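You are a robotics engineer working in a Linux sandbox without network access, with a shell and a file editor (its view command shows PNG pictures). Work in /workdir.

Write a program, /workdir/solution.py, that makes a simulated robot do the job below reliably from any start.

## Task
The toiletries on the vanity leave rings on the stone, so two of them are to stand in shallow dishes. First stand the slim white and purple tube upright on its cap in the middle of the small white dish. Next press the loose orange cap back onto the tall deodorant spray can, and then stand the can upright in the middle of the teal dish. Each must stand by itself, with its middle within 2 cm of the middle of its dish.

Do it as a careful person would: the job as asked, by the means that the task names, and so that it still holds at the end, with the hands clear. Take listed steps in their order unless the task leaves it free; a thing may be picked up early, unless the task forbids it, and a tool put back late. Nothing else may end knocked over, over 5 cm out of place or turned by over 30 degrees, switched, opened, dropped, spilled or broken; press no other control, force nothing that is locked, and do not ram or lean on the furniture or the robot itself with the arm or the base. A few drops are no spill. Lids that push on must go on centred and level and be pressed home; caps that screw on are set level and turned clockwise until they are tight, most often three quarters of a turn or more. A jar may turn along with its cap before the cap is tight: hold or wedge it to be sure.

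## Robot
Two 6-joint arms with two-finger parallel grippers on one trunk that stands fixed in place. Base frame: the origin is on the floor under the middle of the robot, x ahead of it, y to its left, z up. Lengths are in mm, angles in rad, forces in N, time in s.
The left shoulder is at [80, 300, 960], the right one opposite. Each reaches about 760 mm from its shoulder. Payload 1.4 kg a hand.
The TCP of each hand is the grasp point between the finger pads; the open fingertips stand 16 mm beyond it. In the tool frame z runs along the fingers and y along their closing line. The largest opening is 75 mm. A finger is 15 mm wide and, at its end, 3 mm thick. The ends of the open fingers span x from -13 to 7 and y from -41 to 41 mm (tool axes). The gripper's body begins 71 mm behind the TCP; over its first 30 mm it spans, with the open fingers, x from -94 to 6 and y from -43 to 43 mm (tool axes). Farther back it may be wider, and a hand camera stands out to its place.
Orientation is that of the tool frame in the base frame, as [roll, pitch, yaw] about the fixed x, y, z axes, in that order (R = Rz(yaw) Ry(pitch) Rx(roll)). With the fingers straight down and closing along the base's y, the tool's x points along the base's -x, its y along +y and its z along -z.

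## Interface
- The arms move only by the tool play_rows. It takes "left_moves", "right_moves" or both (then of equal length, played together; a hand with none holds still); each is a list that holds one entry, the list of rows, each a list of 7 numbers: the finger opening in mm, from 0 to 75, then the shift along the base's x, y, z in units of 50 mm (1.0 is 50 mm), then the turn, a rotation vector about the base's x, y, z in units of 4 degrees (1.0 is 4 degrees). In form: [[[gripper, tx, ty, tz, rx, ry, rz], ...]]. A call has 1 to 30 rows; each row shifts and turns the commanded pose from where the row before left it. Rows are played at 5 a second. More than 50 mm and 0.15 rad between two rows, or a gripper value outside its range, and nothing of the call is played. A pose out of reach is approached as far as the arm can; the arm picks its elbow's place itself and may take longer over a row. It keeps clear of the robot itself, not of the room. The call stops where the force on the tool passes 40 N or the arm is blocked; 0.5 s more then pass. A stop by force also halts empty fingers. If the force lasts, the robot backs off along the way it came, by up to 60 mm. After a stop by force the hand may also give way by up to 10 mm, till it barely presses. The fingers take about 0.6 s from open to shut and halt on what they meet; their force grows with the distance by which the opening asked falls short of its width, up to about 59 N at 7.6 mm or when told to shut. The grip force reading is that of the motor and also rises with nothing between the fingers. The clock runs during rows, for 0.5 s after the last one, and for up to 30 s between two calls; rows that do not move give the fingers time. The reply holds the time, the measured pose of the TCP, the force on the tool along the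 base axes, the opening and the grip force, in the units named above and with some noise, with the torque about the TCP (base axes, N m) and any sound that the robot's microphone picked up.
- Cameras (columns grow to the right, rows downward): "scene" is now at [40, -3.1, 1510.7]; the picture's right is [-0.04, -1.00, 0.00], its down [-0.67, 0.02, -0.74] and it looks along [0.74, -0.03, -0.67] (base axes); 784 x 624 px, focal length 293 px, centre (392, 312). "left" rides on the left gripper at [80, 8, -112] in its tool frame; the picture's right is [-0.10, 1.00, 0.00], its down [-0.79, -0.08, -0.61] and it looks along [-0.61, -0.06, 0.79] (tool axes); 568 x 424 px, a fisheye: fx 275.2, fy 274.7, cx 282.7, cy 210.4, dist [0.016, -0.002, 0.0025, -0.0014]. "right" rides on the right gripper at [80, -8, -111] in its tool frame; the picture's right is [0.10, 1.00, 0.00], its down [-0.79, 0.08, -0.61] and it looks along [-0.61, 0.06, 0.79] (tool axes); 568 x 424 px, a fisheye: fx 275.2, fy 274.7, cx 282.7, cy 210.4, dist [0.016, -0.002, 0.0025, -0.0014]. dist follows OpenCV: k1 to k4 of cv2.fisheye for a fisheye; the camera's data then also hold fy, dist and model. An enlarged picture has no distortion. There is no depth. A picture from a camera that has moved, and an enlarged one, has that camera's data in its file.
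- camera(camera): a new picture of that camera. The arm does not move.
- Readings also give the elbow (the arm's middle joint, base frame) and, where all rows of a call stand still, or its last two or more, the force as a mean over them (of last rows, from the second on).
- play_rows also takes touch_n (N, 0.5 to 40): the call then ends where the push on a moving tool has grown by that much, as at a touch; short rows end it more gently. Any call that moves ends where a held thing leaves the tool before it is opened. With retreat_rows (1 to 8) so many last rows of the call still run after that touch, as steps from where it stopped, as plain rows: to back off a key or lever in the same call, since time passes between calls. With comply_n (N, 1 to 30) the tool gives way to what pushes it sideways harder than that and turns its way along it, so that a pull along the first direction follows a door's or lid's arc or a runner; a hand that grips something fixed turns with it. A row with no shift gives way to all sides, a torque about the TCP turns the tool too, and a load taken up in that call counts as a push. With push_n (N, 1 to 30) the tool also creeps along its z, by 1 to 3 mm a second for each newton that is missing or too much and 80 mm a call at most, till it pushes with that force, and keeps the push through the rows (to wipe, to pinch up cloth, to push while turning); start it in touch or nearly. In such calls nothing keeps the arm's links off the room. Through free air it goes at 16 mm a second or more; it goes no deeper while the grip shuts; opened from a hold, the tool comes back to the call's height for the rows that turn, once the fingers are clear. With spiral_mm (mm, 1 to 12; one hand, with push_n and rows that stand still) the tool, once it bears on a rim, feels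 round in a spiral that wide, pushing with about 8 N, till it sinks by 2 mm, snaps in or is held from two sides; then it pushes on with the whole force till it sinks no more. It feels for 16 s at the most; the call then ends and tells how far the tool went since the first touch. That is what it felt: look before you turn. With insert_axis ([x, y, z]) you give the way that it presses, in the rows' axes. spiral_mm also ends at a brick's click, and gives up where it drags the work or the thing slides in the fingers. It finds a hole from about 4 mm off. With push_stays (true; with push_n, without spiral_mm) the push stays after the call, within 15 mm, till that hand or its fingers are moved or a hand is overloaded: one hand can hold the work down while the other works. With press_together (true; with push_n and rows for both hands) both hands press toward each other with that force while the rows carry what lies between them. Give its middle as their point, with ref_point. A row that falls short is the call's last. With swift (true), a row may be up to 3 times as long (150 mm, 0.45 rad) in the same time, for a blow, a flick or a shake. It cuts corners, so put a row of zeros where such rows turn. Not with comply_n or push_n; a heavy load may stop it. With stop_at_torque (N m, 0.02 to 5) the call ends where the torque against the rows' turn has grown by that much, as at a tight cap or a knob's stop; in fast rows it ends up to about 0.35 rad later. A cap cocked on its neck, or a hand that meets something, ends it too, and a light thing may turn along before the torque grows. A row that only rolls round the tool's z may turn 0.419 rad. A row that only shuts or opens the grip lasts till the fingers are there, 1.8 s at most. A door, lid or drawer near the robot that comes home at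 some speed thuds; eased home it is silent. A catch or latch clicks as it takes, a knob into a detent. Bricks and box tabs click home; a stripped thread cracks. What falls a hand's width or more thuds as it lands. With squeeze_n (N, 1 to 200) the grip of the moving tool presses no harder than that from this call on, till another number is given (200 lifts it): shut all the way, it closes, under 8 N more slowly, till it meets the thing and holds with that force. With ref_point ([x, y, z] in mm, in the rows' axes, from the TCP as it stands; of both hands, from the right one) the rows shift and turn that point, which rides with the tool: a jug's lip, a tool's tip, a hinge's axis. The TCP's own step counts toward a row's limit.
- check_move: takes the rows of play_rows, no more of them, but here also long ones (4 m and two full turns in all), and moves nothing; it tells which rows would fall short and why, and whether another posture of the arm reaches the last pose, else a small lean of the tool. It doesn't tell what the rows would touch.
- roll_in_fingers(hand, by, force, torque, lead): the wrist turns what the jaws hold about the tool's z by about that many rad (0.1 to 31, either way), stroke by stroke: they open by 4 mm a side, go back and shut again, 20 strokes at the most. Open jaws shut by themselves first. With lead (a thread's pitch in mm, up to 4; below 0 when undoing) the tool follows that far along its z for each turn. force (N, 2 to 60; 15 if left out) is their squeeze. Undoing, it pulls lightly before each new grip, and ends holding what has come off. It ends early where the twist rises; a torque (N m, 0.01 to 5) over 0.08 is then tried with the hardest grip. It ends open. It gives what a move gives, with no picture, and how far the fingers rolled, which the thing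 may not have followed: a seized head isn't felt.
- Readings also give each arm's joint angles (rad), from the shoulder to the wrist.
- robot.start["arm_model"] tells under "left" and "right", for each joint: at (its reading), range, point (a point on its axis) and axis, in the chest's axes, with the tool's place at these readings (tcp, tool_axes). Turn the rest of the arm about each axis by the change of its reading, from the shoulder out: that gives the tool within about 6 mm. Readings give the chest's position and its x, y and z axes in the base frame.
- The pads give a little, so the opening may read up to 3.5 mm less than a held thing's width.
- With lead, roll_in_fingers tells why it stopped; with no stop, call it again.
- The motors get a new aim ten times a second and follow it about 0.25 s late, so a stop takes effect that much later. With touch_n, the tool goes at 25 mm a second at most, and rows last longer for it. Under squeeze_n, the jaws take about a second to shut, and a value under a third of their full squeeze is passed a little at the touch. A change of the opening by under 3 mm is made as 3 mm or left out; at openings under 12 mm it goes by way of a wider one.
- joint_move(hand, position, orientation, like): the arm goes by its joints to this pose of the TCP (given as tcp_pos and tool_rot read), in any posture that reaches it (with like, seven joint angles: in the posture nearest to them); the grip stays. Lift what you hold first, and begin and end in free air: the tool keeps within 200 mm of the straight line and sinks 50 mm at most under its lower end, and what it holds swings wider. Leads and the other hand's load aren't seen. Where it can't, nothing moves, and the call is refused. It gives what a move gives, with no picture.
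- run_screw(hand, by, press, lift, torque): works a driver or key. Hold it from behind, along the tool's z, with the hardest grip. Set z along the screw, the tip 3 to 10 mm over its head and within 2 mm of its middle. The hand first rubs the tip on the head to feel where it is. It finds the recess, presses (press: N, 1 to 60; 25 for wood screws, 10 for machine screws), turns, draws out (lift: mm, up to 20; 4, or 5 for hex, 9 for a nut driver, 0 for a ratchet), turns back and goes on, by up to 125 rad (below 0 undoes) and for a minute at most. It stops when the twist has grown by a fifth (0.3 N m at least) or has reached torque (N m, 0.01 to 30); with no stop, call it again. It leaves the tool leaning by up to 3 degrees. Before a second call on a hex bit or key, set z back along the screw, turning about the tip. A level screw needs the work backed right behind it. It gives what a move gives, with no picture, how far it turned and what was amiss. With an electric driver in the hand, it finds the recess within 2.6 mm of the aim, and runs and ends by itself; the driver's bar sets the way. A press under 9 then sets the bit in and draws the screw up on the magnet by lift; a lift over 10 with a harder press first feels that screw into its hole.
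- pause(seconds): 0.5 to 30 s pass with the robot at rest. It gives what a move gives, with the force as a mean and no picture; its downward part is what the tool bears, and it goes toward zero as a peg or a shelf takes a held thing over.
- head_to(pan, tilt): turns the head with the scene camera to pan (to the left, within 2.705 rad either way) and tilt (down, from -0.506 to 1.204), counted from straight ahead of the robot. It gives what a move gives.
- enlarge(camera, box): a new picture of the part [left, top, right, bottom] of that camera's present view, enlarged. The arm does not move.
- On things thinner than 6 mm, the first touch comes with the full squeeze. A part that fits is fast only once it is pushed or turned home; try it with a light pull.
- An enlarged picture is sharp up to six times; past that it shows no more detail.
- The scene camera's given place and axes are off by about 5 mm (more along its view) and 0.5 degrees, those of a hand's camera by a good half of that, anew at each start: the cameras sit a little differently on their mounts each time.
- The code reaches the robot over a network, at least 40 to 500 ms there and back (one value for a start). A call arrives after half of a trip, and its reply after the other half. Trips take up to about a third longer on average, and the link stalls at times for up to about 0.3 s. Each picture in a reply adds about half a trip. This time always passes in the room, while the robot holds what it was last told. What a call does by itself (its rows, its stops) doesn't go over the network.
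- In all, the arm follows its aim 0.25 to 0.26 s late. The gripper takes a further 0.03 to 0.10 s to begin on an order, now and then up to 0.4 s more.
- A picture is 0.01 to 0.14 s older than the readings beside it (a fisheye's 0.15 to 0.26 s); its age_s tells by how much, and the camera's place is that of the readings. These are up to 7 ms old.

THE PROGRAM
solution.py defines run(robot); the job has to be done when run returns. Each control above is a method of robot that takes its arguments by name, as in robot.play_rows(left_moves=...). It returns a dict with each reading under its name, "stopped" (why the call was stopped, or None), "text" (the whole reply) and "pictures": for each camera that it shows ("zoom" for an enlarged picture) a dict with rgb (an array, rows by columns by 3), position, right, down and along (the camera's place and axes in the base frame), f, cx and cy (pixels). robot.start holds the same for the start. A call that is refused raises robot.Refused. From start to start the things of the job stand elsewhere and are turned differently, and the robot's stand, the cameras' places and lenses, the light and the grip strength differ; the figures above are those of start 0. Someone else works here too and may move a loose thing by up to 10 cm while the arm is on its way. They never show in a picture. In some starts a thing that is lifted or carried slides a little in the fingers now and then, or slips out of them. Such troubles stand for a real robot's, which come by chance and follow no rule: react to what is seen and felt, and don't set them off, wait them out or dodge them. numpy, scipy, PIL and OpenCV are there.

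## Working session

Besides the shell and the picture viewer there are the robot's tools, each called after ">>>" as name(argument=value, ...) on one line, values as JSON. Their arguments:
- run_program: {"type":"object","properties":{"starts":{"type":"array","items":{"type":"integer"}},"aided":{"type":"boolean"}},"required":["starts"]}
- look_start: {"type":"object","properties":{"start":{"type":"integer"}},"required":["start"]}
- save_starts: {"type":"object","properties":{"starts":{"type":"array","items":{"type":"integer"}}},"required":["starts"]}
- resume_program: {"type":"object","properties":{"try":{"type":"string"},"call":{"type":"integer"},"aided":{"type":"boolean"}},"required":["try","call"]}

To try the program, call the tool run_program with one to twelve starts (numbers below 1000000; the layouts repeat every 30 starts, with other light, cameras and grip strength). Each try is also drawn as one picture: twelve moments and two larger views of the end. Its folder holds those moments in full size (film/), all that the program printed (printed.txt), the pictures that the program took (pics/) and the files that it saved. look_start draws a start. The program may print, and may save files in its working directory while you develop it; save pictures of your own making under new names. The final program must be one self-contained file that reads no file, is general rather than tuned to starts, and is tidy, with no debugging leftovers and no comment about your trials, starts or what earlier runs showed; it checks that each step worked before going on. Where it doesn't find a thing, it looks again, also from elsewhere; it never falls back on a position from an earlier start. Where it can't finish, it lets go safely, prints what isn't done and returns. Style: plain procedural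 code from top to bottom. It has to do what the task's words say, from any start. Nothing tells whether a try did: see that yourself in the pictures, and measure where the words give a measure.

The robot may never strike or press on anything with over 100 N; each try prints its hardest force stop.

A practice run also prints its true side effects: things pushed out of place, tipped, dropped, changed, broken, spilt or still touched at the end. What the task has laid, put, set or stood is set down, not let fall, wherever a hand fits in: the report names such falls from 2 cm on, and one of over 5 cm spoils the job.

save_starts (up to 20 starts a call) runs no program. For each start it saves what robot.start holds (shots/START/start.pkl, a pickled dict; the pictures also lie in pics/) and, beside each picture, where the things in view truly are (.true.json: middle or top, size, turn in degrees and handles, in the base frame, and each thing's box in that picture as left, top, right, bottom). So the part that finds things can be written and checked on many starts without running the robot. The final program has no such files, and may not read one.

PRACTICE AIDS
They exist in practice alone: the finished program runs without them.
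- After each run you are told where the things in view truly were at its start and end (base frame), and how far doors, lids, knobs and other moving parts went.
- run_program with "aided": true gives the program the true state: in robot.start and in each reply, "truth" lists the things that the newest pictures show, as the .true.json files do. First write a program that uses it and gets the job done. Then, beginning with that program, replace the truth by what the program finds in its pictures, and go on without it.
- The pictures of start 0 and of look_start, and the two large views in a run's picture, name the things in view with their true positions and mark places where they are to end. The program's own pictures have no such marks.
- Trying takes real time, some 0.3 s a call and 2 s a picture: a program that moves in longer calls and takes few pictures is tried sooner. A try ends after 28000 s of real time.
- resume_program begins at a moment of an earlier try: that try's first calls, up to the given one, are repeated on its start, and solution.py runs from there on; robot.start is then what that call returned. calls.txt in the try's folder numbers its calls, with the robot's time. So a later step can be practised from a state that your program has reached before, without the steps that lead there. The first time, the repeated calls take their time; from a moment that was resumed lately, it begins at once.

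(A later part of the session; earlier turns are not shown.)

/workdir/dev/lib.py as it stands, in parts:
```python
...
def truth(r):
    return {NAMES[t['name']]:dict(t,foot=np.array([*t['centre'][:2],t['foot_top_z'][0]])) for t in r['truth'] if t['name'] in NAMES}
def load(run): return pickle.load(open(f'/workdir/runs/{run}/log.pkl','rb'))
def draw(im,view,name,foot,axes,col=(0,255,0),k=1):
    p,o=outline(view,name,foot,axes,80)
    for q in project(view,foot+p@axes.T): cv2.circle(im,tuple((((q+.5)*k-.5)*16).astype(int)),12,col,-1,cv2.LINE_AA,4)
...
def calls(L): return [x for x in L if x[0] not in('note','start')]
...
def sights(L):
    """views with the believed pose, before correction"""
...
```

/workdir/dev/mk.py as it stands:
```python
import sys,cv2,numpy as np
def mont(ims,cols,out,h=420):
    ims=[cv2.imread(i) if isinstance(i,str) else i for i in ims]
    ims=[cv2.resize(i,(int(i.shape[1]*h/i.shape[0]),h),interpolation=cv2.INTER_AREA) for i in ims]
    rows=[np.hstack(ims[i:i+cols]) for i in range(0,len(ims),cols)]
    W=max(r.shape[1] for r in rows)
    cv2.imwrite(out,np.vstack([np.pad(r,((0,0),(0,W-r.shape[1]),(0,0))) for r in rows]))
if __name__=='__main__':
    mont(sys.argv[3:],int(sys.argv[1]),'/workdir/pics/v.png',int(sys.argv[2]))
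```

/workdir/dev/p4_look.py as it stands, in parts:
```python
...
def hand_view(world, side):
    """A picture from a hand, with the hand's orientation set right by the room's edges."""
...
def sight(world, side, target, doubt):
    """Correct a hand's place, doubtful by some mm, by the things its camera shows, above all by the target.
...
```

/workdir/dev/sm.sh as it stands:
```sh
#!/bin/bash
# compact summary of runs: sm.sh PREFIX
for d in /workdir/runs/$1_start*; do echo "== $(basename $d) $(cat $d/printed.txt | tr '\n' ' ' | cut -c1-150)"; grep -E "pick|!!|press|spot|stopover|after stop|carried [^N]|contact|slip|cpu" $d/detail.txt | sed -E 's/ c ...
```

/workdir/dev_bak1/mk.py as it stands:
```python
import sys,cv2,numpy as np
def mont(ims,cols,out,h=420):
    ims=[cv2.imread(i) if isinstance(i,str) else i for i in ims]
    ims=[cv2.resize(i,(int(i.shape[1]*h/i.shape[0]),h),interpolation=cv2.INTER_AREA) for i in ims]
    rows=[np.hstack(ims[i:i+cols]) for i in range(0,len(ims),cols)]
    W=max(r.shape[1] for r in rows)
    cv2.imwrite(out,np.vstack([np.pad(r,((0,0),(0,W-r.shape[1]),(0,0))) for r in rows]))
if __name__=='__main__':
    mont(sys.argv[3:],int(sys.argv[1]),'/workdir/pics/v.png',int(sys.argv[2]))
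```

>>> run_program(starts=[5,0,25,1,2,3], aided=true)

```text
start 5: the program ran to its end; ended at 215 s after 118 calls; force stops 0; side effects: deodorant spray/cap tipped; deodorant spray on the floor; deodorant spray/cap on the floor; picture: runs/015_start5/film.png
truly, at the start (base frame, mm): night serum middle [567.0, 80.0, 950.0], turned 133.0 degrees; shell dish middle [470.0, 20.0, 906.0], turned 0.0 degrees; deodorant spray middle [453.0, -217.0, 986.0], turned 46.0 degrees; ring dish middle [480.0, -110.0, 908.0], turned 0.0 degrees; deodorant cap middle [550.0, 210.0, 914.0], turned 0.0 degrees; top vanity drawer middle [593.0, -9.0, 765.0], slid to 0.0 (shut 0.0, open 390.0); jar candle middle [660.0, 48.0, 932.0], turned 0.0 degrees
truly, at the end (base frame, mm): night serum middle [470.0, 20.0, 957.0], turned 122.0 degrees; shell dish middle [470.0, 20.0, 906.0], turned 0.0 degrees; deodorant spray middle [253.0, -325.0, 91.0], turned -74.0 degrees; ring dish middle [480.0, -110.0, 908.0], turned 0.0 degrees
truly, parts that move: top vanity drawer slides from 0 (shut) to 390 (open) mm: 0 at the start, 0 to 0 on the way, 0 at the end; hand soap pump slides from 0 (shut) to 14 (open) mm: -0 at the start, -0 to -0 on the way, -0 at the end; rose hand wash pump slides from 0 (shut) to 14 (open) mm: -0 at the start, -0 to -0 on the way, -0 at the end; middle vanity drawer slides from 0 (shut) to 390 (open) mm: 0 at the start, 0 to 0 on the way, 0 at the end; left sink cold tap turns from 0 (shut) to 80 (open) degrees: 0 at the start, 0 to 0 on the way, 0 at the end
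missing ['cap', 'can']

start 0: the program ran to its end; ended at 527 s after 281 calls; force stops 0; side effects: deodorant spray is still touched; picture: runs/015_start0/film.png
truly, at the start (base frame, mm): night serum middle [547.0, 158.0, 950.0], turned 121.0 degrees; shell dish middle [520.0, 70.0, 906.0], turned 0.0 degrees; deodorant spray middle [639.0, -30.0, 986.0], turned 165.0 degrees; ring dish middle [530.0, -60.0, 908.0], turned 0.0 degrees; deodorant cap middle [600.0, 260.0, 914.0], turned 0.0 degrees; jar candle middle [710.0, 98.0, 932.0], turned 0.0 degrees; top vanity drawer middle [643.0, 41.0, 765.0], slid to 0.0 (shut 0.0, open 390.0); hand soap middle [812.0, 305.0, 971.0], turned -50.0 degrees
truly, at the end (base frame, mm): night serum middle [520.0, 68.0, 957.0], turned 77.0 degrees; shell dish middle [520.0, 70.0, 906.0], turned 0.0 degrees; deodorant spray middle [509.0, -79.0, 994.0], turned 161.0 degrees; ring dish middle [547.0, -23.0, 908.0], turned -12.0 degrees; deodorant cap middle [517.0, -74.0, 1072.0], turned -33.0 degrees; jar candle middle [710.0, 98.0, 932.0], turned 0.0 degrees; top vanity drawer middle [643.0, 41.0, 765.0], slid to 0.0 (shut 0.0, open 390.0); rose hand wash pump middle [834.0, -129.0, 1074.0], slid to -0.0 (shut 0.0, open 14.0); dental tape middle [614.0, 42.0, 739.0], turned 177.0 degrees; rose hand wash middle [840.0, -125.0, 971.0], turned -60.0 degrees; powder brush middle [921.0, -1.0, 984.0], turned -111.0 degrees; blue emery board middle [928.0, -71.0, 975.0], turned -101.0 degrees; purple emery board middle [929.0, -89.0, 975.0], turned -79.0 degrees; glass tumbler middle [938.0, -80.0, 950.0], turned 0.0 degrees; brush cup middle [936.0, -8.0, 945.0], turned 0.0 degrees
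truly, parts that move: top vanity drawer slides from 0 (shut) to 390 (open) mm: 0 at the start, 0 to 0 on the way, 0 at the end; dental tape lid turns from 0 (shut) to 120 (open) degrees: -0 at the start, -0 to -0 on the way, -0 at the end; hand soap pump slides from 0 (shut) to 14 (open) mm: -0 at the start, -0 to -0 on the way, -0 at the end; rose hand wash pump slides from 0 (shut) to 14 (open) mm: -0 at the start, -0 to -0 on the way, -0 at the end; middle vanity drawer slides from 0 (shut) to 390 (open) mm: 0 at the start, 0 to 0 on the way, 0 at the end; right sink hot tap turns from 0 (shut) to 80 (open) degrees: 0 at the start, 0 to 0 on the way, 0 at the end; left sink cold tap turns from 0 (shut) to 80 (open) degrees: 0 at the start, 0 to 0 on the way, 0 at the end
result None

start 25: the program ran to its end; ended at 45 s after 23 calls; force stops 0; side effects: night serum tipped; night serum was dropped, not set down; picture: runs/015_start25/film.png
truly, at the start (base frame, mm): night serum middle [417.0, 167.0, 950.0], turned -66.0 degrees; shell dish middle [420.0, 20.0, 906.0], turned 0.0 degrees; deodorant spray middle [596.0, -182.0, 986.0], turned -67.0 degrees; ring dish middle [430.0, -110.0, 908.0], turned 0.0 degrees; deodorant cap middle [500.0, 210.0, 914.0], turned 0.0 degrees; top vanity drawer middle [543.0, -9.0, 765.0], slid to 0.0 (shut 0.0, open 390.0); jar candle middle [610.0, 48.0, 932.0], turned 0.0 degrees; hand soap middle [712.0, 255.0, 971.0], turned -50.0 degrees; hand soap pump middle [706.0, 250.0, 1074.0], slid to -0.0 (shut 0.0, open 14.0)
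truly, at the end (base frame, mm): night serum middle [430.0, 92.0, 908.0], turned 41.0 degrees; shell dish middle [420.0, 20.0, 906.0], turned 0.0 degrees; deodorant spray middle [596.0, -182.0, 986.0], turned -67.0 degrees; ring dish middle [430.0, -110.0, 908.0], turned 0.0 degrees; deodorant cap middle [500.0, 210.0, 914.0], turned 0.0 degrees; jar candle middle [610.0, 48.0, 932.0], turned 0.0 degrees; top vanity drawer middle [543.0, -9.0, 765.0], slid to 0.0 (shut 0.0, open 390.0); hand soap middle [712.0, 255.0, 971.0], turned -50.0 degrees; hand soap pump middle [706.0, 250.0, 1074.0], slid to -0.0 (shut 0.0, open 14.0); powder brush middle [821.0, -51.0, 984.0], turned -111.0 degrees; rose hand wash middle [740.0, -175.0, 971.0], turned -60.0 degrees; teal toothbrush middle [801.0, 252.0, 992.0], turned -79.0 degrees; rose hand wash pump middle [734.0, -179.0, 1074.0], slid to -0.0 (shut 0.0, open 14.0); blue toothbrush middle [804.0, 267.0, 989.0], turned -100.0 degrees; toothbrush cup middle [825.0, 260.0, 950.0], turned 0.0 degrees; brush cup middle [836.0, -58.0, 945.0], turned 0.0 degrees
truly, parts that move: top vanity drawer slides from 0 (shut) to 390 (open) mm: 0 at the start, 0 to 0 on the way, 0 at the end; hand soap pump slides from 0 (shut) to 14 (open) mm: -0 at the start, -0 to -0 on the way, -0 at the end; rose hand wash pump slides from 0 (shut) to 14 (open) mm: -0 at the start, -0 to -0 on the way, -0 at the end
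result None

start 1: the program ran to its end; ended at 246 s after 134 calls; force stops 0; side effects: deodorant spray is still touched; deodorant spray/cap is still touched; picture: runs/015_start1/film.png
truly, at the start (base frame, mm): night serum middle [523.0, 114.0, 950.0], turned 9.0 degrees; shell dish middle [470.0, 20.0, 906.0], turned 0.0 degrees; deodorant spray middle [582.0, -192.0, 986.0], turned -114.0 degrees; ring dish middle [480.0, -110.0, 908.0], turned 0.0 degrees; deodorant cap middle [550.0, 210.0, 914.0], turned 0.0 degrees; top vanity drawer middle [593.0, -9.0, 765.0], slid to 0.0 (shut 0.0, open 390.0); jar candle middle [660.0, 48.0, 932.0], turned 0.0 degrees
truly, at the end (base frame, mm): night serum middle [471.0, 20.0, 957.0], turned -13.0 degrees; shell dish middle [470.0, 20.0, 906.0], turned 0.0 degrees; deodorant spray middle [475.0, -116.0, 1013.0], turned -101.0 degrees; ring dish middle [455.0, -86.0, 908.0], turned -8.0 degrees; deodorant cap middle [477.0, -114.0, 1092.0], turned -9.0 degrees; jar candle middle [660.0, 48.0, 932.0], turned 0.0 degrees; rose hand wash pump middle [784.0, -179.0, 1074.0], slid to -0.0 (shut 0.0, open 14.0); top vanity drawer middle [593.0, -9.0, 765.0], slid to 0.0 (shut 0.0, open 390.0); rose hand wash middle [790.0, -175.0, 971.0], turned -60.0 degrees; powder brush middle [871.0, -51.0, 984.0], turned -111.0 degrees; blue emery board middle [878.0, -121.0, 975.0], turned -101.0 degrees; purple emery board middle [879.0, -139.0, 975.0], turned -79.0 degrees; glass tumbler middle [888.0, -130.0, 950.0], turned 0.0 degrees; brush cup middle [886.0, -58.0, 945.0], turned 0.0 degrees
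truly, parts that move: top vanity drawer slides from 0 (shut) to 390 (open) mm: 0 at the start, 0 to 0 on the way, 0 at the end; hand soap pump slides from 0 (shut) to 14 (open) mm: -0 at the start, -0 to -0 on the way, -0 at the end; rose hand wash pump slides from 0 (shut) to 14 (open) mm: -0 at the start, -0 to -0 on the way, -0 at the end; middle vanity drawer slides from 0 (shut) to 390 (open) mm: 0 at the start, 0 to 0 on the way, 0 at the end; left sink cold tap turns from 0 (shut) to 80 (open) degrees: 0 at the start, 0 to 0 on the way, 0 at the end; right sink hot tap turns from 0 (shut) to 80 (open) degrees: 0 at the start, 0 to 0 on the way, 0 at the end
result None

start 2: the program ran to its end; ended at 388 s after 216 calls; force stops 0; side effects: deodorant spray is still touched; picture: runs/015_start2/film.png
truly, at the start (base frame, mm): night serum middle [438.0, 100.0, 950.0], turned 31.0 degrees; shell dish middle [470.0, 20.0, 906.0], turned 0.0 degrees; deodorant spray middle [633.0, -154.0, 986.0], turned -136.0 degrees; ring dish middle [480.0, -110.0, 908.0], turned 0.0 degrees; deodorant cap middle [550.0, 210.0, 914.0], turned 0.0 degrees; dental tape lid middle [564.0, -8.0, 748.0], turned to -0.0 degrees (shut 0.0, open 120.0); top vanity drawer middle [593.0, -9.0, 765.0], slid to 0.0 (shut 0.0, open 390.0); jar candle middle [660.0, 48.0, 932.0], turned 0.0 degrees
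truly, at the end (base frame, mm): night serum middle [474.0, 22.0, 957.0], turned 26.0 degrees; shell dish middle [470.0, 20.0, 906.0], turned 0.0 degrees; deodorant spray middle [463.0, -123.0, 1012.0], turned -120.0 degrees; ring dish middle [494.0, -72.0, 908.0], turned -14.0 degrees; deodorant cap middle [477.0, -113.0, 1089.0], turned -46.0 degrees; jar candle middle [660.0, 48.0, 932.0], turned 0.0 degrees; rose hand wash pump middle [784.0, -179.0, 1074.0], slid to -0.0 (shut 0.0, open 14.0); top vanity drawer middle [593.0, -9.0, 765.0], slid to 0.0 (shut 0.0, open 390.0); rose hand wash middle [790.0, -175.0, 971.0], turned -60.0 degrees; dental tape middle [564.0, -8.0, 739.0], turned 177.0 degrees; powder brush middle [871.0, -51.0, 984.0], turned -111.0 degrees; blue emery board middle [878.0, -121.0, 975.0], turned -101.0 degrees; purple emery board middle [879.0, -139.0, 975.0], turned -79.0 degrees; glass tumbler middle [888.0, -130.0, 950.0], turned 0.0 degrees; brush cup middle [886.0, -58.0, 945.0], turned 0.0 degrees
truly, parts that move: dental tape lid turns from 0 (shut) to 120 (open) degrees: -0 at the start, -0 to -0 on the way, -0 at the end; top vanity drawer slides from 0 (shut) to 390 (open) mm: 0 at the start, 0 to 0 on the way, 0 at the end; hand soap pump slides from 0 (shut) to 14 (open) mm: -0 at the start, -0 to -0 on the way, -0 at the end; middle vanity drawer slides from 0 (shut) to 390 (open) mm: 0 at the start, 0 to 0 on the way, 0 at the end; rose hand wash pump slides from 0 (shut) to 14 (open) mm: -0 at the start, -0 to -0 on the way, -0 at the end; right sink hot tap turns from 0 (shut) to 80 (open) degrees: 0 at the start, 0 to 0 on the way, 0 at the end; left sink cold tap turns from 0 (shut) to 80 (open) degrees: 0 at the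 start, 0 to 0 on the way, 0 at the end
result None

start 3: the program ran to its end; ended at 175 s after 93 calls; force stops 0; side effects: none; picture: runs/015_start3/film.png
truly, at the start (base frame, mm): night serum middle [669.0, 164.0, 950.0], turned 93.0 degrees; shell dish middle [520.0, 20.0, 906.0], turned 0.0 degrees; deodorant spray middle [640.0, -141.0, 986.0], turned 48.0 degrees; ring dish middle [530.0, -110.0, 908.0], turned 0.0 degrees; deodorant cap middle [600.0, 210.0, 914.0], turned 0.0 degrees; top vanity drawer middle [643.0, -9.0, 765.0], slid to 0.0 (shut 0.0, open 390.0); jar candle middle [710.0, 48.0, 932.0], turned 0.0 degrees; hand soap middle [812.0, 255.0, 971.0], turned -50.0 degrees
truly, at the end (base frame, mm): night serum middle [522.0, 19.0, 957.0], turned 75.0 degrees; shell dish middle [520.0, 20.0, 906.0], turned 0.0 degrees; deodorant spray middle [498.0, -225.0, 986.0], turned 42.0 degrees; ring dish middle [530.0, -110.0, 908.0], turned 0.0 degrees; deodorant cap middle [501.0, 131.0, 914.0], turned -13.0 degrees
truly, parts that move: top vanity drawer slides from 0 (shut) to 390 (open) mm: 0 at the start, 0 to 0 on the way, 0 at the end; dental tape lid turns from 0 (shut) to 120 (open) degrees: -0 at the start, -0 to -0 on the way, -0 at the end; hand soap pump slides from 0 (shut) to 14 (open) mm: -0 at the start, -0 to -0 on the way, -0 at the end; left sink cold tap turns from 0 (shut) to 80 (open) degrees: 0 at the start, 0 to 0 on the way, 0 at the end; rose hand wash pump slides from 0 (shut) to 14 (open) mm: -0 at the start, -0 to -0 on the way, -0 at the end; right sink hot tap turns from 0 (shut) to 80 (open) degrees: 0 at the start, 0 to 0 on the way, 0 at the end; middle vanity drawer slides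 from 0 (shut) to 390 (open) mm: 0 at the start, 0 to 0 on the way, 0 at the end
missing ['white dish']
```

```bash
cd /workdir/dev; ./sm.sh 015 | cut -c1-1500; sed -n '/pressed/,$p' ../runs/015_start5/detail.txt | grep -v found | cut -c1-190;  sed -n '/pressed/,$p' ../runs/015_start1/detail.txt | grep -v found | cut -c1-190
```

```text
== 015_start0 result None 
7 pick tube left room 21 pitch 44 yaw 18;33 contact [ 2.3 -1.2 -0.9];38 stopover None;38 can spot [ -24.8 -246.6 0. ];38 pick can right room 56 pitch 30 yaw 24;64 contact [1.6 0.2 2.6];69 stopover [-25.1 130.3 0. ];69 pick cap left room 19 pitch 38 yaw -5;91 contact [ 2.7 -0.4 -0.9];96 pick cap right room 19 pitch 38 yaw 48;118 contact [2.5 1.1 5.2];123 press right room 186 pitch 50 yaw 15;138 contact [ 0.5 -0. 2.6];151 !! ['stopped in row 4 (right hand): the arm was blocked (hand on something outside); the commanded pose is now the '];151 pressed 33.00 False [-8.09, -1.38, 34.55] [8.3 4. 2.4];155 can spot [ -25.2 -285.7 0. ];155 pick capped can right room 89 pitch 30 yaw 15;182 contact [2.4 0.4 5.8];187 press right room 186 pitch 50 yaw 10;201 contact [ 1.9 -0. 3.5];210 pressed 25.50 False [1.2, 0.32, 24.07] [ 10.4 2.8 -16.5];214 press right room 186 pitch 50 yaw 10;228 contact [1. 1. 3.];238 pressed 28.00 False [0.83, 0.07, 28.21] [ 10.3 2. -16.8];242 press right room 186 pitch 50 yaw 10;256 contact [-0.1 -0.1 0.5];262 !! ['heard: snap'];262 pressed 18.00 True [-3.74, -0.13, 16.82] [-1.4 -0.1 -7.2];266 pick capped can right room 89 pitch 30 yaw 10;281 cpu 74.46;
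== 015_start1 result None 
7 pick tube left room 24 pitch 44 yaw -22;33 contact [ 2.7 -1.5 -1.7];38 stopover [ 24.3 116.4 0. ];38 pick cap left room 19 pitch 38 yaw -10;61 contact [ 2.5 -1.1 -0.9];66 pick cap right room 19 pitch 38 yaw 18;92 contact [1. 0.3 1.5];97 press right room 170 pitch 40 yaw 12;111 contact [ 1.9 -0.2 1.7];116 !! ['heard: snap'];116 pressed 15.50 True [-1.18, 0.0, 11.93] [-0.9 -0.5 -7.3];120 pick capped can right room 72 pitch 30 yaw 12;134 cpu 40.88;
== 015_start2 result None 
7 pick tube left room 24 pitch 44 yaw -35;29 contact [ 4.3 -3.5 -0.6];34 stopover None;34 can spot [ -24.1 -247.7 0. ];34 pick can right room 67 pitch 30 yaw 14;57 contact [1.9 0.3 2.7];62 stopover [-24.1 116.2 0. ];62 pick cap left room 19 pitch 38 yaw -10;84 contact [ 2.5 -1.5 0.4];89 pick cap right room 19 pitch 38 yaw 41;112 contact [1.6 0.3 3.6];117 press right room 187 pitch 55 yaw 11;129 contact [0.6 0.7 0.8];143 pressed 35.50 False [-8.02, -1.67, 35.95] [ -4.3 -2. -15.6];147 can spot [ -24. -286.7 0. ];147 pick capped can right room 89 pitch 30 yaw 11;177 contact [ 2.4 0.1 -8. ];182 press right room 187 pitch 55 yaw 5;192 contact [ 1.1 -0.4 0.9];197 !! ['heard: snap'];197 pressed 15.50 True [0.93, 0.57, 13.87] [-2. -0.2 -3.5];201 pick capped can right room 89 pitch 30 yaw 5;216 cpu 57.78;
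== 015_start25 result None 
7 pick tube left room 27 pitch 44 yaw -20;20 !! ['stopped in row 8 (left hand): the held thing left the tool; the commanded pose is now the measured one'];20 load carried stopped in row 8 (left hand): the held thing left the tool; the commanded pose is now the measured one tube gap 0.;23 load after stop tube gap 0.00 true [430. 92. 885.] tilt 91 belief-true [-12.2 4.2 50.4];23 cpu 8.90;
== 015_start3 missing ['white dish'] 
7 pick tube left room 28 pitch 44 yaw -11;31 contact [-0. -0.7 2.8];36 stopover None;36 can spot [ -21.9 -248.3 0. ];36 pick can right room 67 pitch 30 yaw 15;59 contact [2.3 0.2 2.9];64 stopover [-22. 115.7 0. ];64 pick cap left room 19 pitch 38 yaw -8;88 contact [ 2.7 -1.2 1.4];93 cpu 33.44;
== 015_start5 missing ['cap', 'can'] 
7 pick tube left room 34 pitch 44 yaw -23;32 contact [ 1.2 -0.6 -0.8];37 stopover [-22.5 128.3 0. ];37 pick cap left room 19 pitch 38 yaw -10;59 contact [ 2.9 -1.1 -0.6];64 pick cap right room 19 pitch 38 yaw 48;88 contact [ 2. 0.1 -0.6];93 press right room 185 pitch 50 yaw 12;113 contact [6.4 1.1 2.8];114 !! ['heard: thud'];114 pressed 5.50 False [-1.23, -0.11, 0.46] [-22.1 -4.3 -28.1];115 !! ['heard: thud, thud, thud, thud'];118 cpu 41.44;
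114 pressed 5.50 False [-1.23, -0.11, 0.46] [-22.1  -4.3 -28.1]
115 !! ['heard: thud, thud, thud, thud']
118 cpu 41.44
116 pressed 15.50 True [-1.18, 0.0, 11.93] [-0.9 -0.5 -7.3]
120 pick capped can right cost 20 room 72 pitch 30 yaw 12 open 75 way 37
122  sight right capped can shift [-9.9 -0.5 -1.6] candl 0.89 [-9.5 -9.9  2.6] cappe 0.81 [0.2 0.  0. ]
125  sight right capped can shift [-26.7  -2.1  -8.2] candl 0.96 [-25.8 -11.1  -3.7] cappe 0.76 [4.2 0.9 1. ]
127  sight right capped can shift [-14.2  -4.6   0.7] candl 0.97 [-14.4 -14.5   5. ] cappe 0.49 [-3.9 -0.7 -2.1]
132 load held capped can gap 49.00 true [ 579. -191.  895.] tilt 1 belief-true [ 3.3 -2.7 -0. ]
132 put teal dish right cost 0 room 68 pitch 30 yaw 25 open 75 way 37
133 load carried None capped can gap 49.00 true [ 475. -116.  921.] tilt 2 belief-true [-0.7 -2.1  1. ]
134  sight right teal dish shift [-10.   -1.8  -2.8] teal  0.10 [-0.7  1.5  4.7] candl 0.45 [ 5.9  6.5 -0.9] white 0.33 [-2.8 -5.1  4.5] tube 0.73 [-3.8 -5.7  2.9]
134 cpu 40.88
```

```bash
cd /workdir/dev; cat > t24.py <<'E'
from lib import *
import os
for run in sorted(os.listdir('/workdir/runs')):
    if not os.path.exists(f'/workdir/runs/{run}/log.pkl') or run<sys.argv[1]: continue
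    L=load(run); C=calls(L); out=[]; hold=None
    for n,(k,a,r) in enumerate(C,1):
        if k!='play_rows': continue
        side='left' if 'left_moves' in a else 'right'; rows=a[side+'_moves'][0]; g=r[side+'_finger_gap']
        if rows[0][0]==0:
            if hold is None: hold=[side[0],n,r['time_s']]
            if len(hold)<7 and (len(hold)==3 or abs(g-hold[-1])>0.4): hold.append(g)
            if r['stopped']: hold.append('STOP@%.0f'%r['time_s']+r['stopped'][:18])
        elif hold: out.append(hold); hold=None
    if hold: out.append(hold)
    print(run,' | '.join(' '.join(map(str,h[:1]+h[2:])) for h in out))
E
python t24.py 007; sed -n '/load held/,$p' ../runs/015_start25/detail.txt | cut -c1-200; python - <<'E'
from lib import *
C=calls(load('015_start25')); print(C[19][2]['text']); print(np.array(C[19][1]['left_moves'][0]).round(2).tolist())
E
```

```text
007_start1 l 21.8 24.2
007_start2 l 22.6 27.1
007_start9 l 26.7 28.5
008_start5 l 19.6 47.1 | r 52.4 7.8 2.1
19 load held tube gap 20.20 true [415. 168. 895.] tilt 2 belief-true [2.7 1.5 0. ]
19 put white dish left cost 0 room 20 pitch 44 yaw -38 open 56 way 52
20 !! ['stopped in row 8 (left hand): the held thing left the tool; the commanded pose is now the measured one']
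20 load carried stopped in row 8 (left hand): the held thing left the tool; the commanded pose is now the measured one tube gap 0.00 true [430.  92. 885.] tilt 91 belief-true [-12.2   4.2  50.4]
23 load after stop tube gap 0.00 true [430.  92. 885.] tilt 91 belief-true [-12.2   4.2  50.4]
23 cpu 8.90
time_s: 44.0
left_tcp_pos: [429.3, 93.0, 974.4]
left_tool_rot: [3.098, 0.738, 2.599]
left_wrist_force: [0.3, -0.1, 1.3]
left_wrist_torque: [0.0, -0.01, 0.02]
left_finger_gap: 0.0
left_grasp_force: 45.4
left_joint angles: [0.524, 0.094, 0.0, 1.881, 0.426, 1.602, -0.014]
left_elbow: [99.1, 277.0, 1223.0]
right_tcp_pos: [299.8, -399.8, 1090.1]
right_tool_rot: [-3.136, 0.778, 2.967]
right_wrist_force: [0.8, 1.8, 0.2]
right_wrist_torque: [0.0, -0.02, 0.01]
right_finger_gap: 74.9
right_grasp_force: 0.2
right_joint angles: [-0.494, -0.492, 0.0, 1.894, 0.988, 1.354, -0.232]
right_elbow: [-31.9, -249.8, 1193.2]
left joints allow a turn about the tool's z of: [2.094, -2.094]
chest position: [-0.1, -0.2, 959.9]
chest axes: [[1.0, 0.0, 0.0], [0.0, 1.0, 0.0], [0.0, 0.0, 1.0]]
head pan, tilt: [0.0, 0.799]
stopped in row 8 (left hand): the held thing left the tool; the commanded pose is now the measured one
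[[0.0, 0.01, -0.02, 0.25, -0.03, -0.06, 0.01], [0.0, 0.0, 0.0, 0.28, 0.0, 0.0, 0.0], [0.0, 0.0, 0.0, 0.28, 0.0, 0.0, 0.0], [0.0, 0.01, -0.37, 0.0, -0.0, 0.01, -0.55], [0.0, 0.01, -0.37, 0.0, -0.0, 0.01, -0.55], [0.0, 0.01, -0.37, 0.0, -0.0, 0.01, -0.55], [0.0, 0.01, -0.37, 0.0, -0.0, 0.01, -0.55], [0.0, 0.01, -0.37, 0.0, -0.0, 0.01, -0.55], [0.0, 0.01, -0.37, 0.0, -0.0, 0.01, -0.55], [0.0, 0.01, -0.37, 0.0, -0.0, 0.01, -0.55], [0.0, 0.01, -0.37, 0.0, -0.0, 0.01, -0.55], [0.0, 0.0, 0.0, -0.06, 0.0, 0.0, -0.0], [0.0, 0.0, 0.0, 0.0, 0.0, 0.0, 0.0], [0.0, 0.0, 0.0, 0.0, 0.0, 0.0, 0.0]]Traceback (most recent call last):
  File "/workdir/dev/t24.py", line 11, in <module>
    if len(hold)<7 and (len(hold)==3 or abs(g-hold[-1])>0.4): hold.append(g)
                                            ~^~~~~~~~~
TypeError: unsupported operand type(s) for -: 'float' and 'str'
```

```bash
cd /workdir/dev; sed -i "s/if len(hold)<7 and (len(hold)==3 or abs(g-hold\[-1\])>0.4)/if len(hold)<9 and (len(hold)==3 or isinstance(hold[-1],str) or abs(g-hold[-1])>0.4)/" t24.py; python t24.py 009 | cut -c1-200; sed -n '/93 press/,$p' ../runs/015_start5/detail.txt | grep -v found | cut -c1-220
```

```text
009_start63 l 24.5 29.4 19.8 STOP@34stopped in row 16  19.8
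009_start64 l 30.6 25.2
009_start65 l 25.4 23.9
009_start66 l 20.9 32.0
009_start67 l 29.4 32.7
009_start68 l 24.7 25.7
009_start70 l 24.3 32.7
009_start71 l 21.8 28.3 27.4 13.4 STOP@30stopped in row 13  10.3
009_start72 l 21.1 30.4 12.9 STOP@26stopped in row 6 ( 12.8
009_start73 l 25.8 21.7
009_start74 l 22.5 30.0
009_start75 l 21.6 21.2
010_start5 l 21.3 48.6 | r 48.8 48.3 51.6
010_start7 l 22.1 47.0 | r 48.4 49.0 51.8
011_start5 
012_start5 
013_start0 l 33.4 32.2 | l 91.7 32.0
013_start11 l 35.6 27.2 | l 92.8 26.9
013_start5 l 35.2 23.1 21.6 | l 140.7 45.0 | r 196.7 44.4
014_start0 l 34.0 31.5 | r 97.7 48.9 | l 156.8 44.2 | r 208.7 46.0 48.6
014_start25 l 36.2 25.6 20.8 STOP@54stopped in row 2 ( | r 94.6 47.4 46.1 49.0
014_start5 l 34.7 22.5 | l 87.6 45.0 42.9 | r 133.3 44.4 47.7
015_start0 l 37.8 31.2 | r 98.6 48.9 | l 164.3 44.2 | r 219.5 45.5 48.6 | r 330.6 48.6 47.8 | r 520.8 47.8
015_start1 l 34.6 23.2 22.6 | l 93.2 45.3 44.3 | r 148.4 48.7 52.1 | r 241.2 49.0
015_start2 l 36.5 28.3 27.6 27.1 | r 88.8 49.7 | l 141.8 45.3 | r 194.2 46.2 48.8 | r 298.7 49.0 | r 381.7 48.3
015_start25 l 39.6 20.2 0.0 STOP@44stopped in row 8 (
015_start3 l 36.8 30.7 | r 93.9 49.1 | l 146.4 45.6
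015_start5 l 37.8 23.7 | l 96.9 45.3 | r 147.8 44.1 48.0
93 press right cost 2 room 185 pitch 50 yaw 12 open 12 way 57
95  sight right capped can shift [-6.8 -6.6 21.9] teal  0.93 [-12.1  -7.4  10.4] candl 0.85 [-18.7 -15.2  13.6] white 0.49 [-11.7 -10.8  12.8] cappe 0.61 [ 1.1  0.2 -0.7] tube 0.76 [-8.9 -5.3  7.7]
100  sight right capped can shift [-3.5 -5.7 15.9] teal  0.94 [-8.5 -5.9  4.7] candl 0.85 [-14.1 -15.    7.7] white 0.46 [-11.3 -17.4  15.8] cappe 0.51 [-1.5 -0.4  1.2] tube 0.75 [-5.4 -5.3  3.6]
113 lower [-2.2  2.8  3.9  0.7  0.7  0.8  0.9  0.3  0.5  0.7  0.5]
113 contact [6.4 1.1 2.8]
114 !! ['heard: thud']
114 pressed 5.50 False [-1.23, -0.11, 0.46] [-22.1  -4.3 -28.1]
115 !! ['heard: thud, thud, thud, thud']
118 cpu 41.44
```

View /workdir/runs/015_start25/film.png

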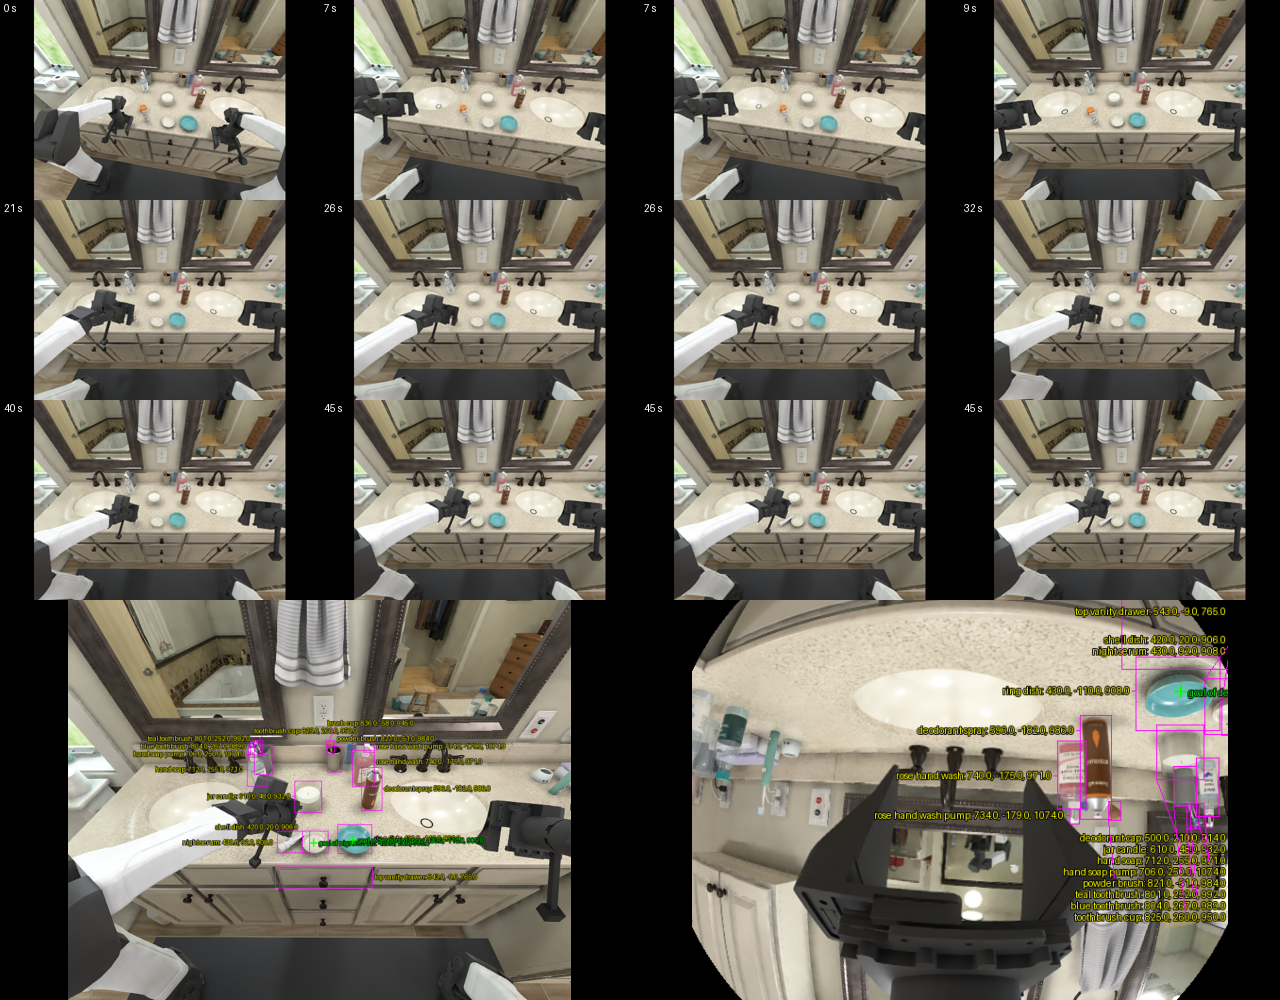

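```bash
cd /workdir/dev; cat > v6.py <<'E'
from lib import *
ims=[]; tgt=sys.argv[1]
for arg in sys.argv[2:]:
  run,ns=arg.split(':'); L=load(run)
  for n,w,side,target,T in sights(L):
    if str(n) not in ns.split(','): continue
    v=sight(w,side,target,20) or hand_view(w,side); print(run,n,w[side]['shift'])
    im=cv2.resize(v['rgb'][:,:,::-1],None,fx=2,fy=2,interpolation=cv2.INTER_CUBIC)
    for k,(f,A) in w['things'].items(): draw(im,v,k,f,A,k=2)
    ims.append(im[:700,280:860][::-1,::-1])
mont(ims,4,'../pics/v.png',540)
E
python v6.py x 015_start5:95,100 015_start1:122,125,127,134 015_start0:125,244
```

```text
015_start5 95 [-6.  -5.9 21.4]
015_start5 100 [-7.1 -6.9 20.2]
015_start1 122 [-9.8 -0.5 -1.6]
015_start1 125 [-29.1  -2.7  -8.7]
015_start1 127 [-10.5  -3.9   2.6]
015_start1 134 [-14.2  -4.6   0.7]
015_start0 125 [ -4.7 -11.3  -1.6]
015_start0 244 [ 0.7 -7.9 -3.2]
```

View /workdir/pics/v.png

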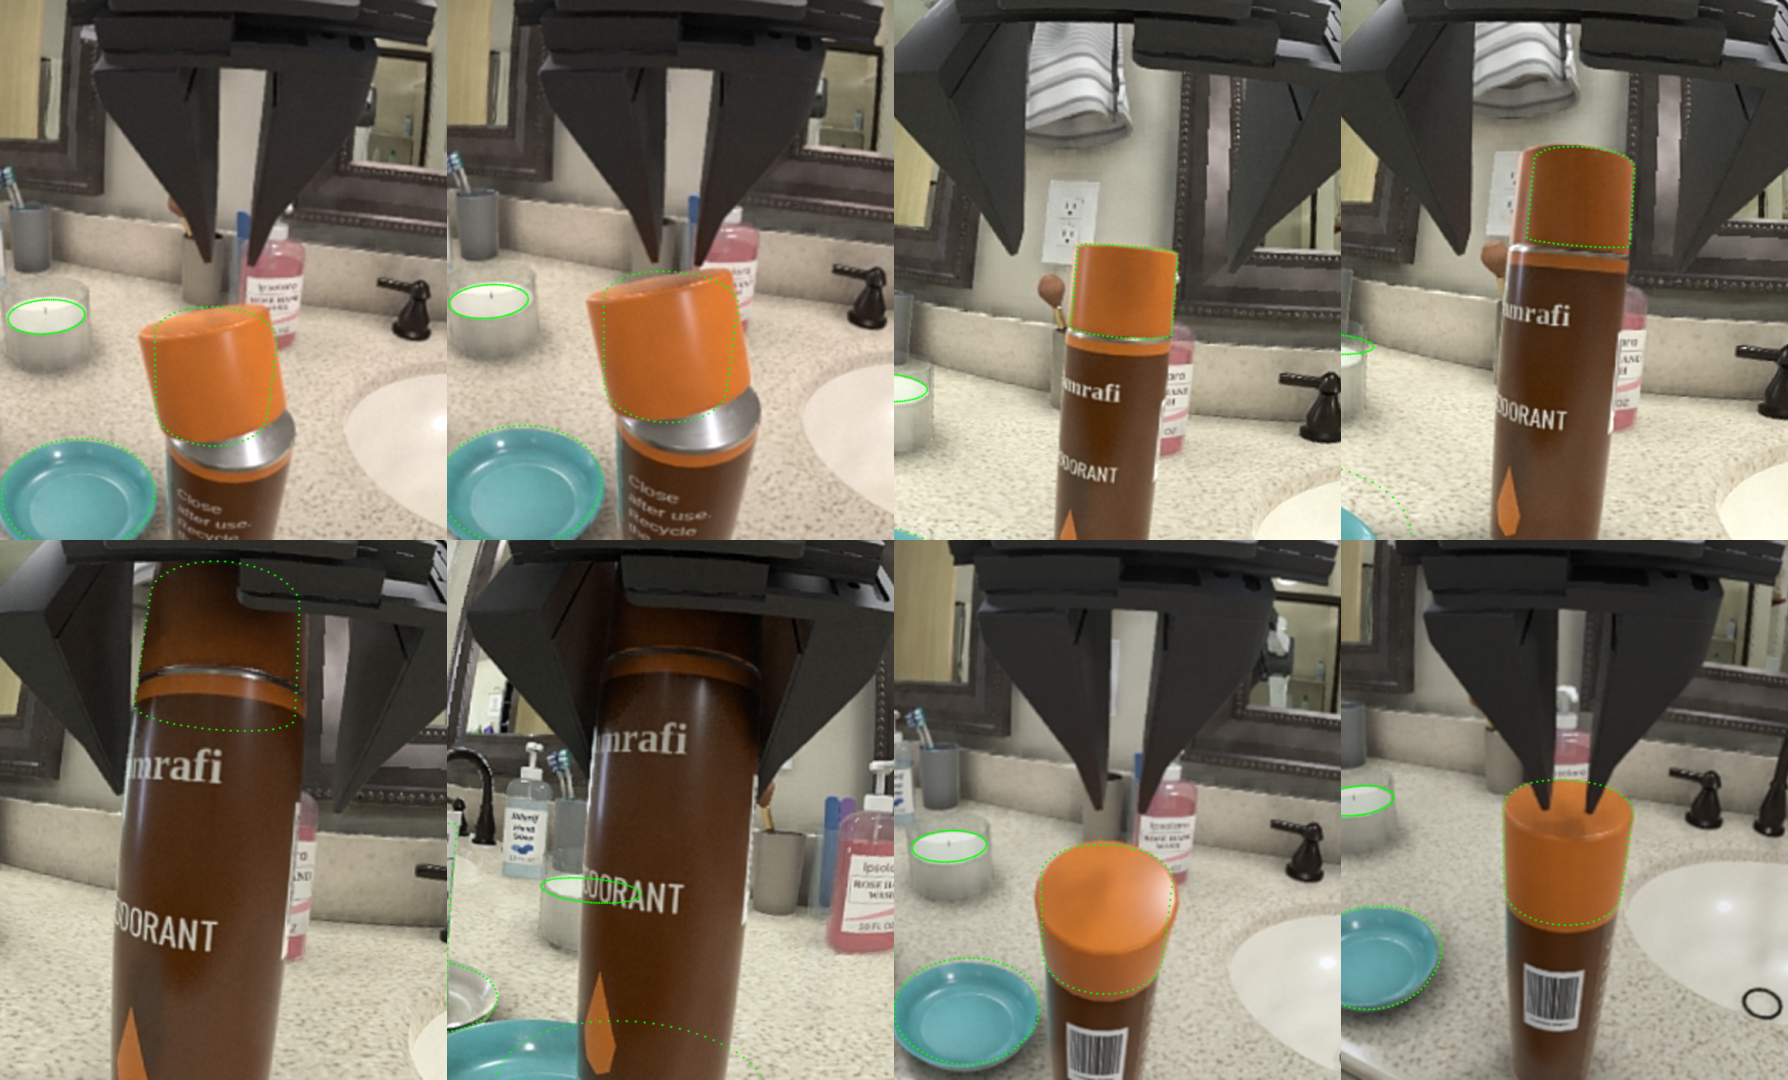

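```bash
cd /workdir/dev; cat > t25.py <<'E'
from lib import *
for run in sys.argv[1:]:
    L=load(run); n=0; on=False; print('==',run); last=None
    for k,a,r in L:
        if k=='note':
            if a=='put' and r[0]=='can': on=True; cnt=0
            if on and a in('press','pick','cpu'): break
            continue
        if k=='start': continue
        n+=1
        if not on: continue
        T=truth(r) if 'truth' in r else {}
        if k=='play_rows' and 'cap' in T and 'right_moves' in a:
            c=T['cap']; can=T.get('can'); s=f"gap {r['right_finger_gap']} tcp {np.array(r['right_tcp_pos'])} cap {np.array(c['centre'])} tilt {c['tilt']} can {can and can['centre'][:2]} {can and can['tilt']} F {r['right_wrist_force']}"
            print(n,s)
E
python t25.py 015_start5 015_start0 015_start2| cut -c1-170
```

```text
== 015_start5
77 gap 44.1 tcp [ 466.4 -129.6 1128.5] cap [ 455. -126. 1135.] tilt 0 can [453.0, -217.0] 0 F [4.1, 2.2, 4.6]
78 gap 44.1 tcp [ 467.  -226.8 1103.2] cap [ 457. -225. 1110.] tilt 1 can [453.0, -217.0] 0 F [4.4, 0.6, 3.4]
80 gap 44.1 tcp [ 460.3 -220.7 1105. ] cap [ 451. -221. 1111.] tilt 0 can [453.0, -217.0] 0 F [3.1, -0.2, 2.5]
81 gap 44.1 tcp [ 460.2 -219.6 1104.8] cap [ 450. -220. 1111.] tilt 0 can [453.0, -217.0] 0 F [3.6, -0.9, 2.5]
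82 gap 48.0 tcp [ 458.1 -219.8 1068. ] cap [ 448. -219. 1075.] tilt 0 can [453.0, -217.0] 0 F [2.1, 0.0, 1.8]
83 gap 48.0 tcp [ 458.3 -219.7 1066.3] cap [ 448. -219. 1073.] tilt 0 can [453.0, -217.0] 0 F [2.8, 0.8, 2.2]
84 gap 48.0 tcp [ 459.4 -219.1 1063.6] cap [ 449. -219. 1070.] tilt 0 can [453.0, -217.0] 0 F [3.2, 0.7, 2.5]
85 gap 48.0 tcp [ 460.4 -219.  1061.7] cap [ 450. -219. 1068.] tilt 0 can [453.0, -217.0] 0 F [2.8, 0.0, 1.6]
86 gap 48.0 tcp [ 461.5 -218.9 1059.8] cap [ 452. -219. 1066.] tilt 1 can [453.0, -217.0] 0 F [3.9, 0.1, 2.1]
87 gap 48.0 tcp [ 461.1 -219.1 1059.8] cap [ 451. -219. 1067.] tilt 1 can [453.0, -217.0] 0 F [3.3, 0.3, 2.8]
88 gap 48.0 tcp [ 461.  -219.1 1059.8] cap [ 451. -219. 1067.] tilt 2 can [453.0, -217.0] 0 F [3.3, 0.1, 4.5]
89 gap 75.0 tcp [ 458.5 -219.2 1054.2] cap [ 460. -207. 1065.] tilt 21 can [453.0, -217.0] 0 F [2.2, -0.3, 1.6]
90 gap 75.0 tcp [ 401.8 -230.3 1093.7] cap [ 460. -206. 1065.] tilt 22 can [453.0, -217.0] 0 F [-0.7, -0.2, -2.0]
91 gap 75.0 tcp [ 298.4 -398.6 1079.1] cap [ 460. -206. 1065.] tilt 22 can [453.0, -217.0] 0 F [1.2, 0.0, 3.0]
== 015_start0
109 gap 45.5 tcp [ 495.2  -66.7 1119.2] cap [ 495.  -68. 1108.] tilt 1 can [502.0, -174.0] 0 F [6.0, 4.9, 4.8]
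110 gap 45.5 tcp [ 499.7 -166.1 1122.3] cap [ 500. -167. 1112.] tilt 0 can [502.0, -174.0] 0 F [3.9, 2.3, 2.3]
112 gap 45.5 tcp [ 502.3 -170.5 1118.1] cap [ 502. -171. 1108.] tilt 0 can [502.0, -174.0] 0 F [2.2, 1.2, 1.9]
113 gap 45.5 tcp [ 504.8 -170.4 1114.8] cap [ 504. -171. 1104.] tilt 0 can [502.0, -174.0] 0 F [3.2, 2.4, 2.5]
114 gap 48.6 tcp [ 506.7 -170.9 1077.3] cap [ 506. -172. 1067.] tilt 1 can [503.0, -173.0] 1 F [3.4, 1.5, 2.5]
115 gap 48.6 tcp [ 506.1 -172.1 1077.1] cap [ 506. -173. 1067.] tilt 1 can [503.0, -174.0] 0 F [4.2, 1.1, 2.8]
116 gap 48.6 tcp [ 506.  -171.1 1076.7] cap [ 506. -173. 1067.] tilt 0 can [503.0, -174.0] 1 F [2.4, 1.4, 2.5]
117 gap 48.6 tcp [ 506.6 -171.  1076.8] cap [ 506. -173. 1067.] tilt 1 can [503.0, -174.0] 1 F [4.2, 0.9, 2.5]
118 gap 48.6 tcp [ 507.7 -170.3 1076.8] cap [ 507. -172. 1067.] tilt 1 can [504.0, -173.0] 1 F [4.3, 1.2, 3.2]
119 gap 74.6 tcp [ 507.9 -170.1 1077.1] cap [ 489. -179. 1065.] tilt 23 can [502.0, -174.0] 0 F [-0.5, 0.2, 0.0]
120 gap 74.6 tcp [ 452.9 -186.6 1118. ] cap [ 489. -179. 1065.] tilt 23 can [502.0, -174.0] 0 F [0.5, 0.3, -1.0]
121 gap 74.6 tcp [ 306.5 -389.3 1090.6] cap [ 489. -179. 1065.] tilt 23 can [502.0, -174.0] 0 F [2.5, -0.3, 2.9]
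== 015_start2
101 gap 46.2 tcp [ 439.5 -221.1 1125.2] cap [ 443. -220. 1114.] tilt 2 can [448.0, -224.0] 0 F [2.1, 1.1, 2.5]
102 gap 46.2 tcp [ 439.5 -221.2 1125.1] cap [ 443. -220. 1114.] tilt 2 can [448.0, -224.0] 0 F [1.8, 1.0, 1.5]
104 gap 46.2 tcp [ 443.  -224.4 1119.1] cap [ 446. -223. 1109.] tilt 0 can [448.0, -224.0] 0 F [-2.5, 0.1, -2.6]
105 gap 46.2 tcp [ 445.9 -224.4 1117.8] cap [ 449. -223. 1107.] tilt 0 can [448.0, -224.0] 0 F [-1.7, 1.0, -0.2]
106 gap 46.2 tcp [ 447.4 -224.1 1116.3] cap [ 450. -223. 1106.] tilt 0 can [448.0, -224.0] 0 F [-3.6, -0.6, -3.2]
107 gap 48.8 tcp [ 450.9 -224.1 1080.9] cap [ 454. -223. 1070.] tilt 1 can [448.0, -224.0] 0 F [1.7, 0.9, -0.3]
108 gap 48.8 tcp [ 450.5 -224.3 1078.3] cap [ 453. -223. 1068.] tilt 2 can [449.0, -224.0] 1 F [2.0, 1.1, 2.9]
109 gap 48.8 tcp [ 450.3 -224.2 1077.5] cap [ 453. -223. 1067.] tilt 1 can [449.0, -224.0] 1 F [2.6, 0.5, 2.6]
110 gap 48.8 tcp [ 449.7 -223.9 1077.3] cap [ 452. -224. 1067.] tilt 1 can [449.0, -224.0] 1 F [2.5, 2.1, 2.5]
111 gap 48.8 tcp [ 449.4 -223.6 1077.2] cap [ 452. -224. 1067.] tilt 1 can [449.0, -224.0] 1 F [0.7, 0.9, 2.7]
112 gap 48.8 tcp [ 449.3 -224.  1077. ] cap [ 452. -224. 1067.] tilt 1 can [449.0, -224.0] 1 F [2.4, 0.4, 4.1]
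113 gap 74.8 tcp [ 449.5 -223.5 1077.5] cap [ 435. -222. 1065.] tilt 22 can [448.0, -224.0] 0 F [0.5, -0.3, -0.2]
114 gap 74.8 tcp [ 389.8 -234.5 1120.7] cap [ 435. -222. 1065.] tilt 22 can [448.0, -224.0] 0 F [1.6, -1.3, -0.9]
115 gap 74.8 tcp [ 303.9 -396.6 1090.7] cap [ 435. -222. 1065.] tilt 22 can [448.0, -224.0] 0 F [1.7, -0.2, 2.5]
```

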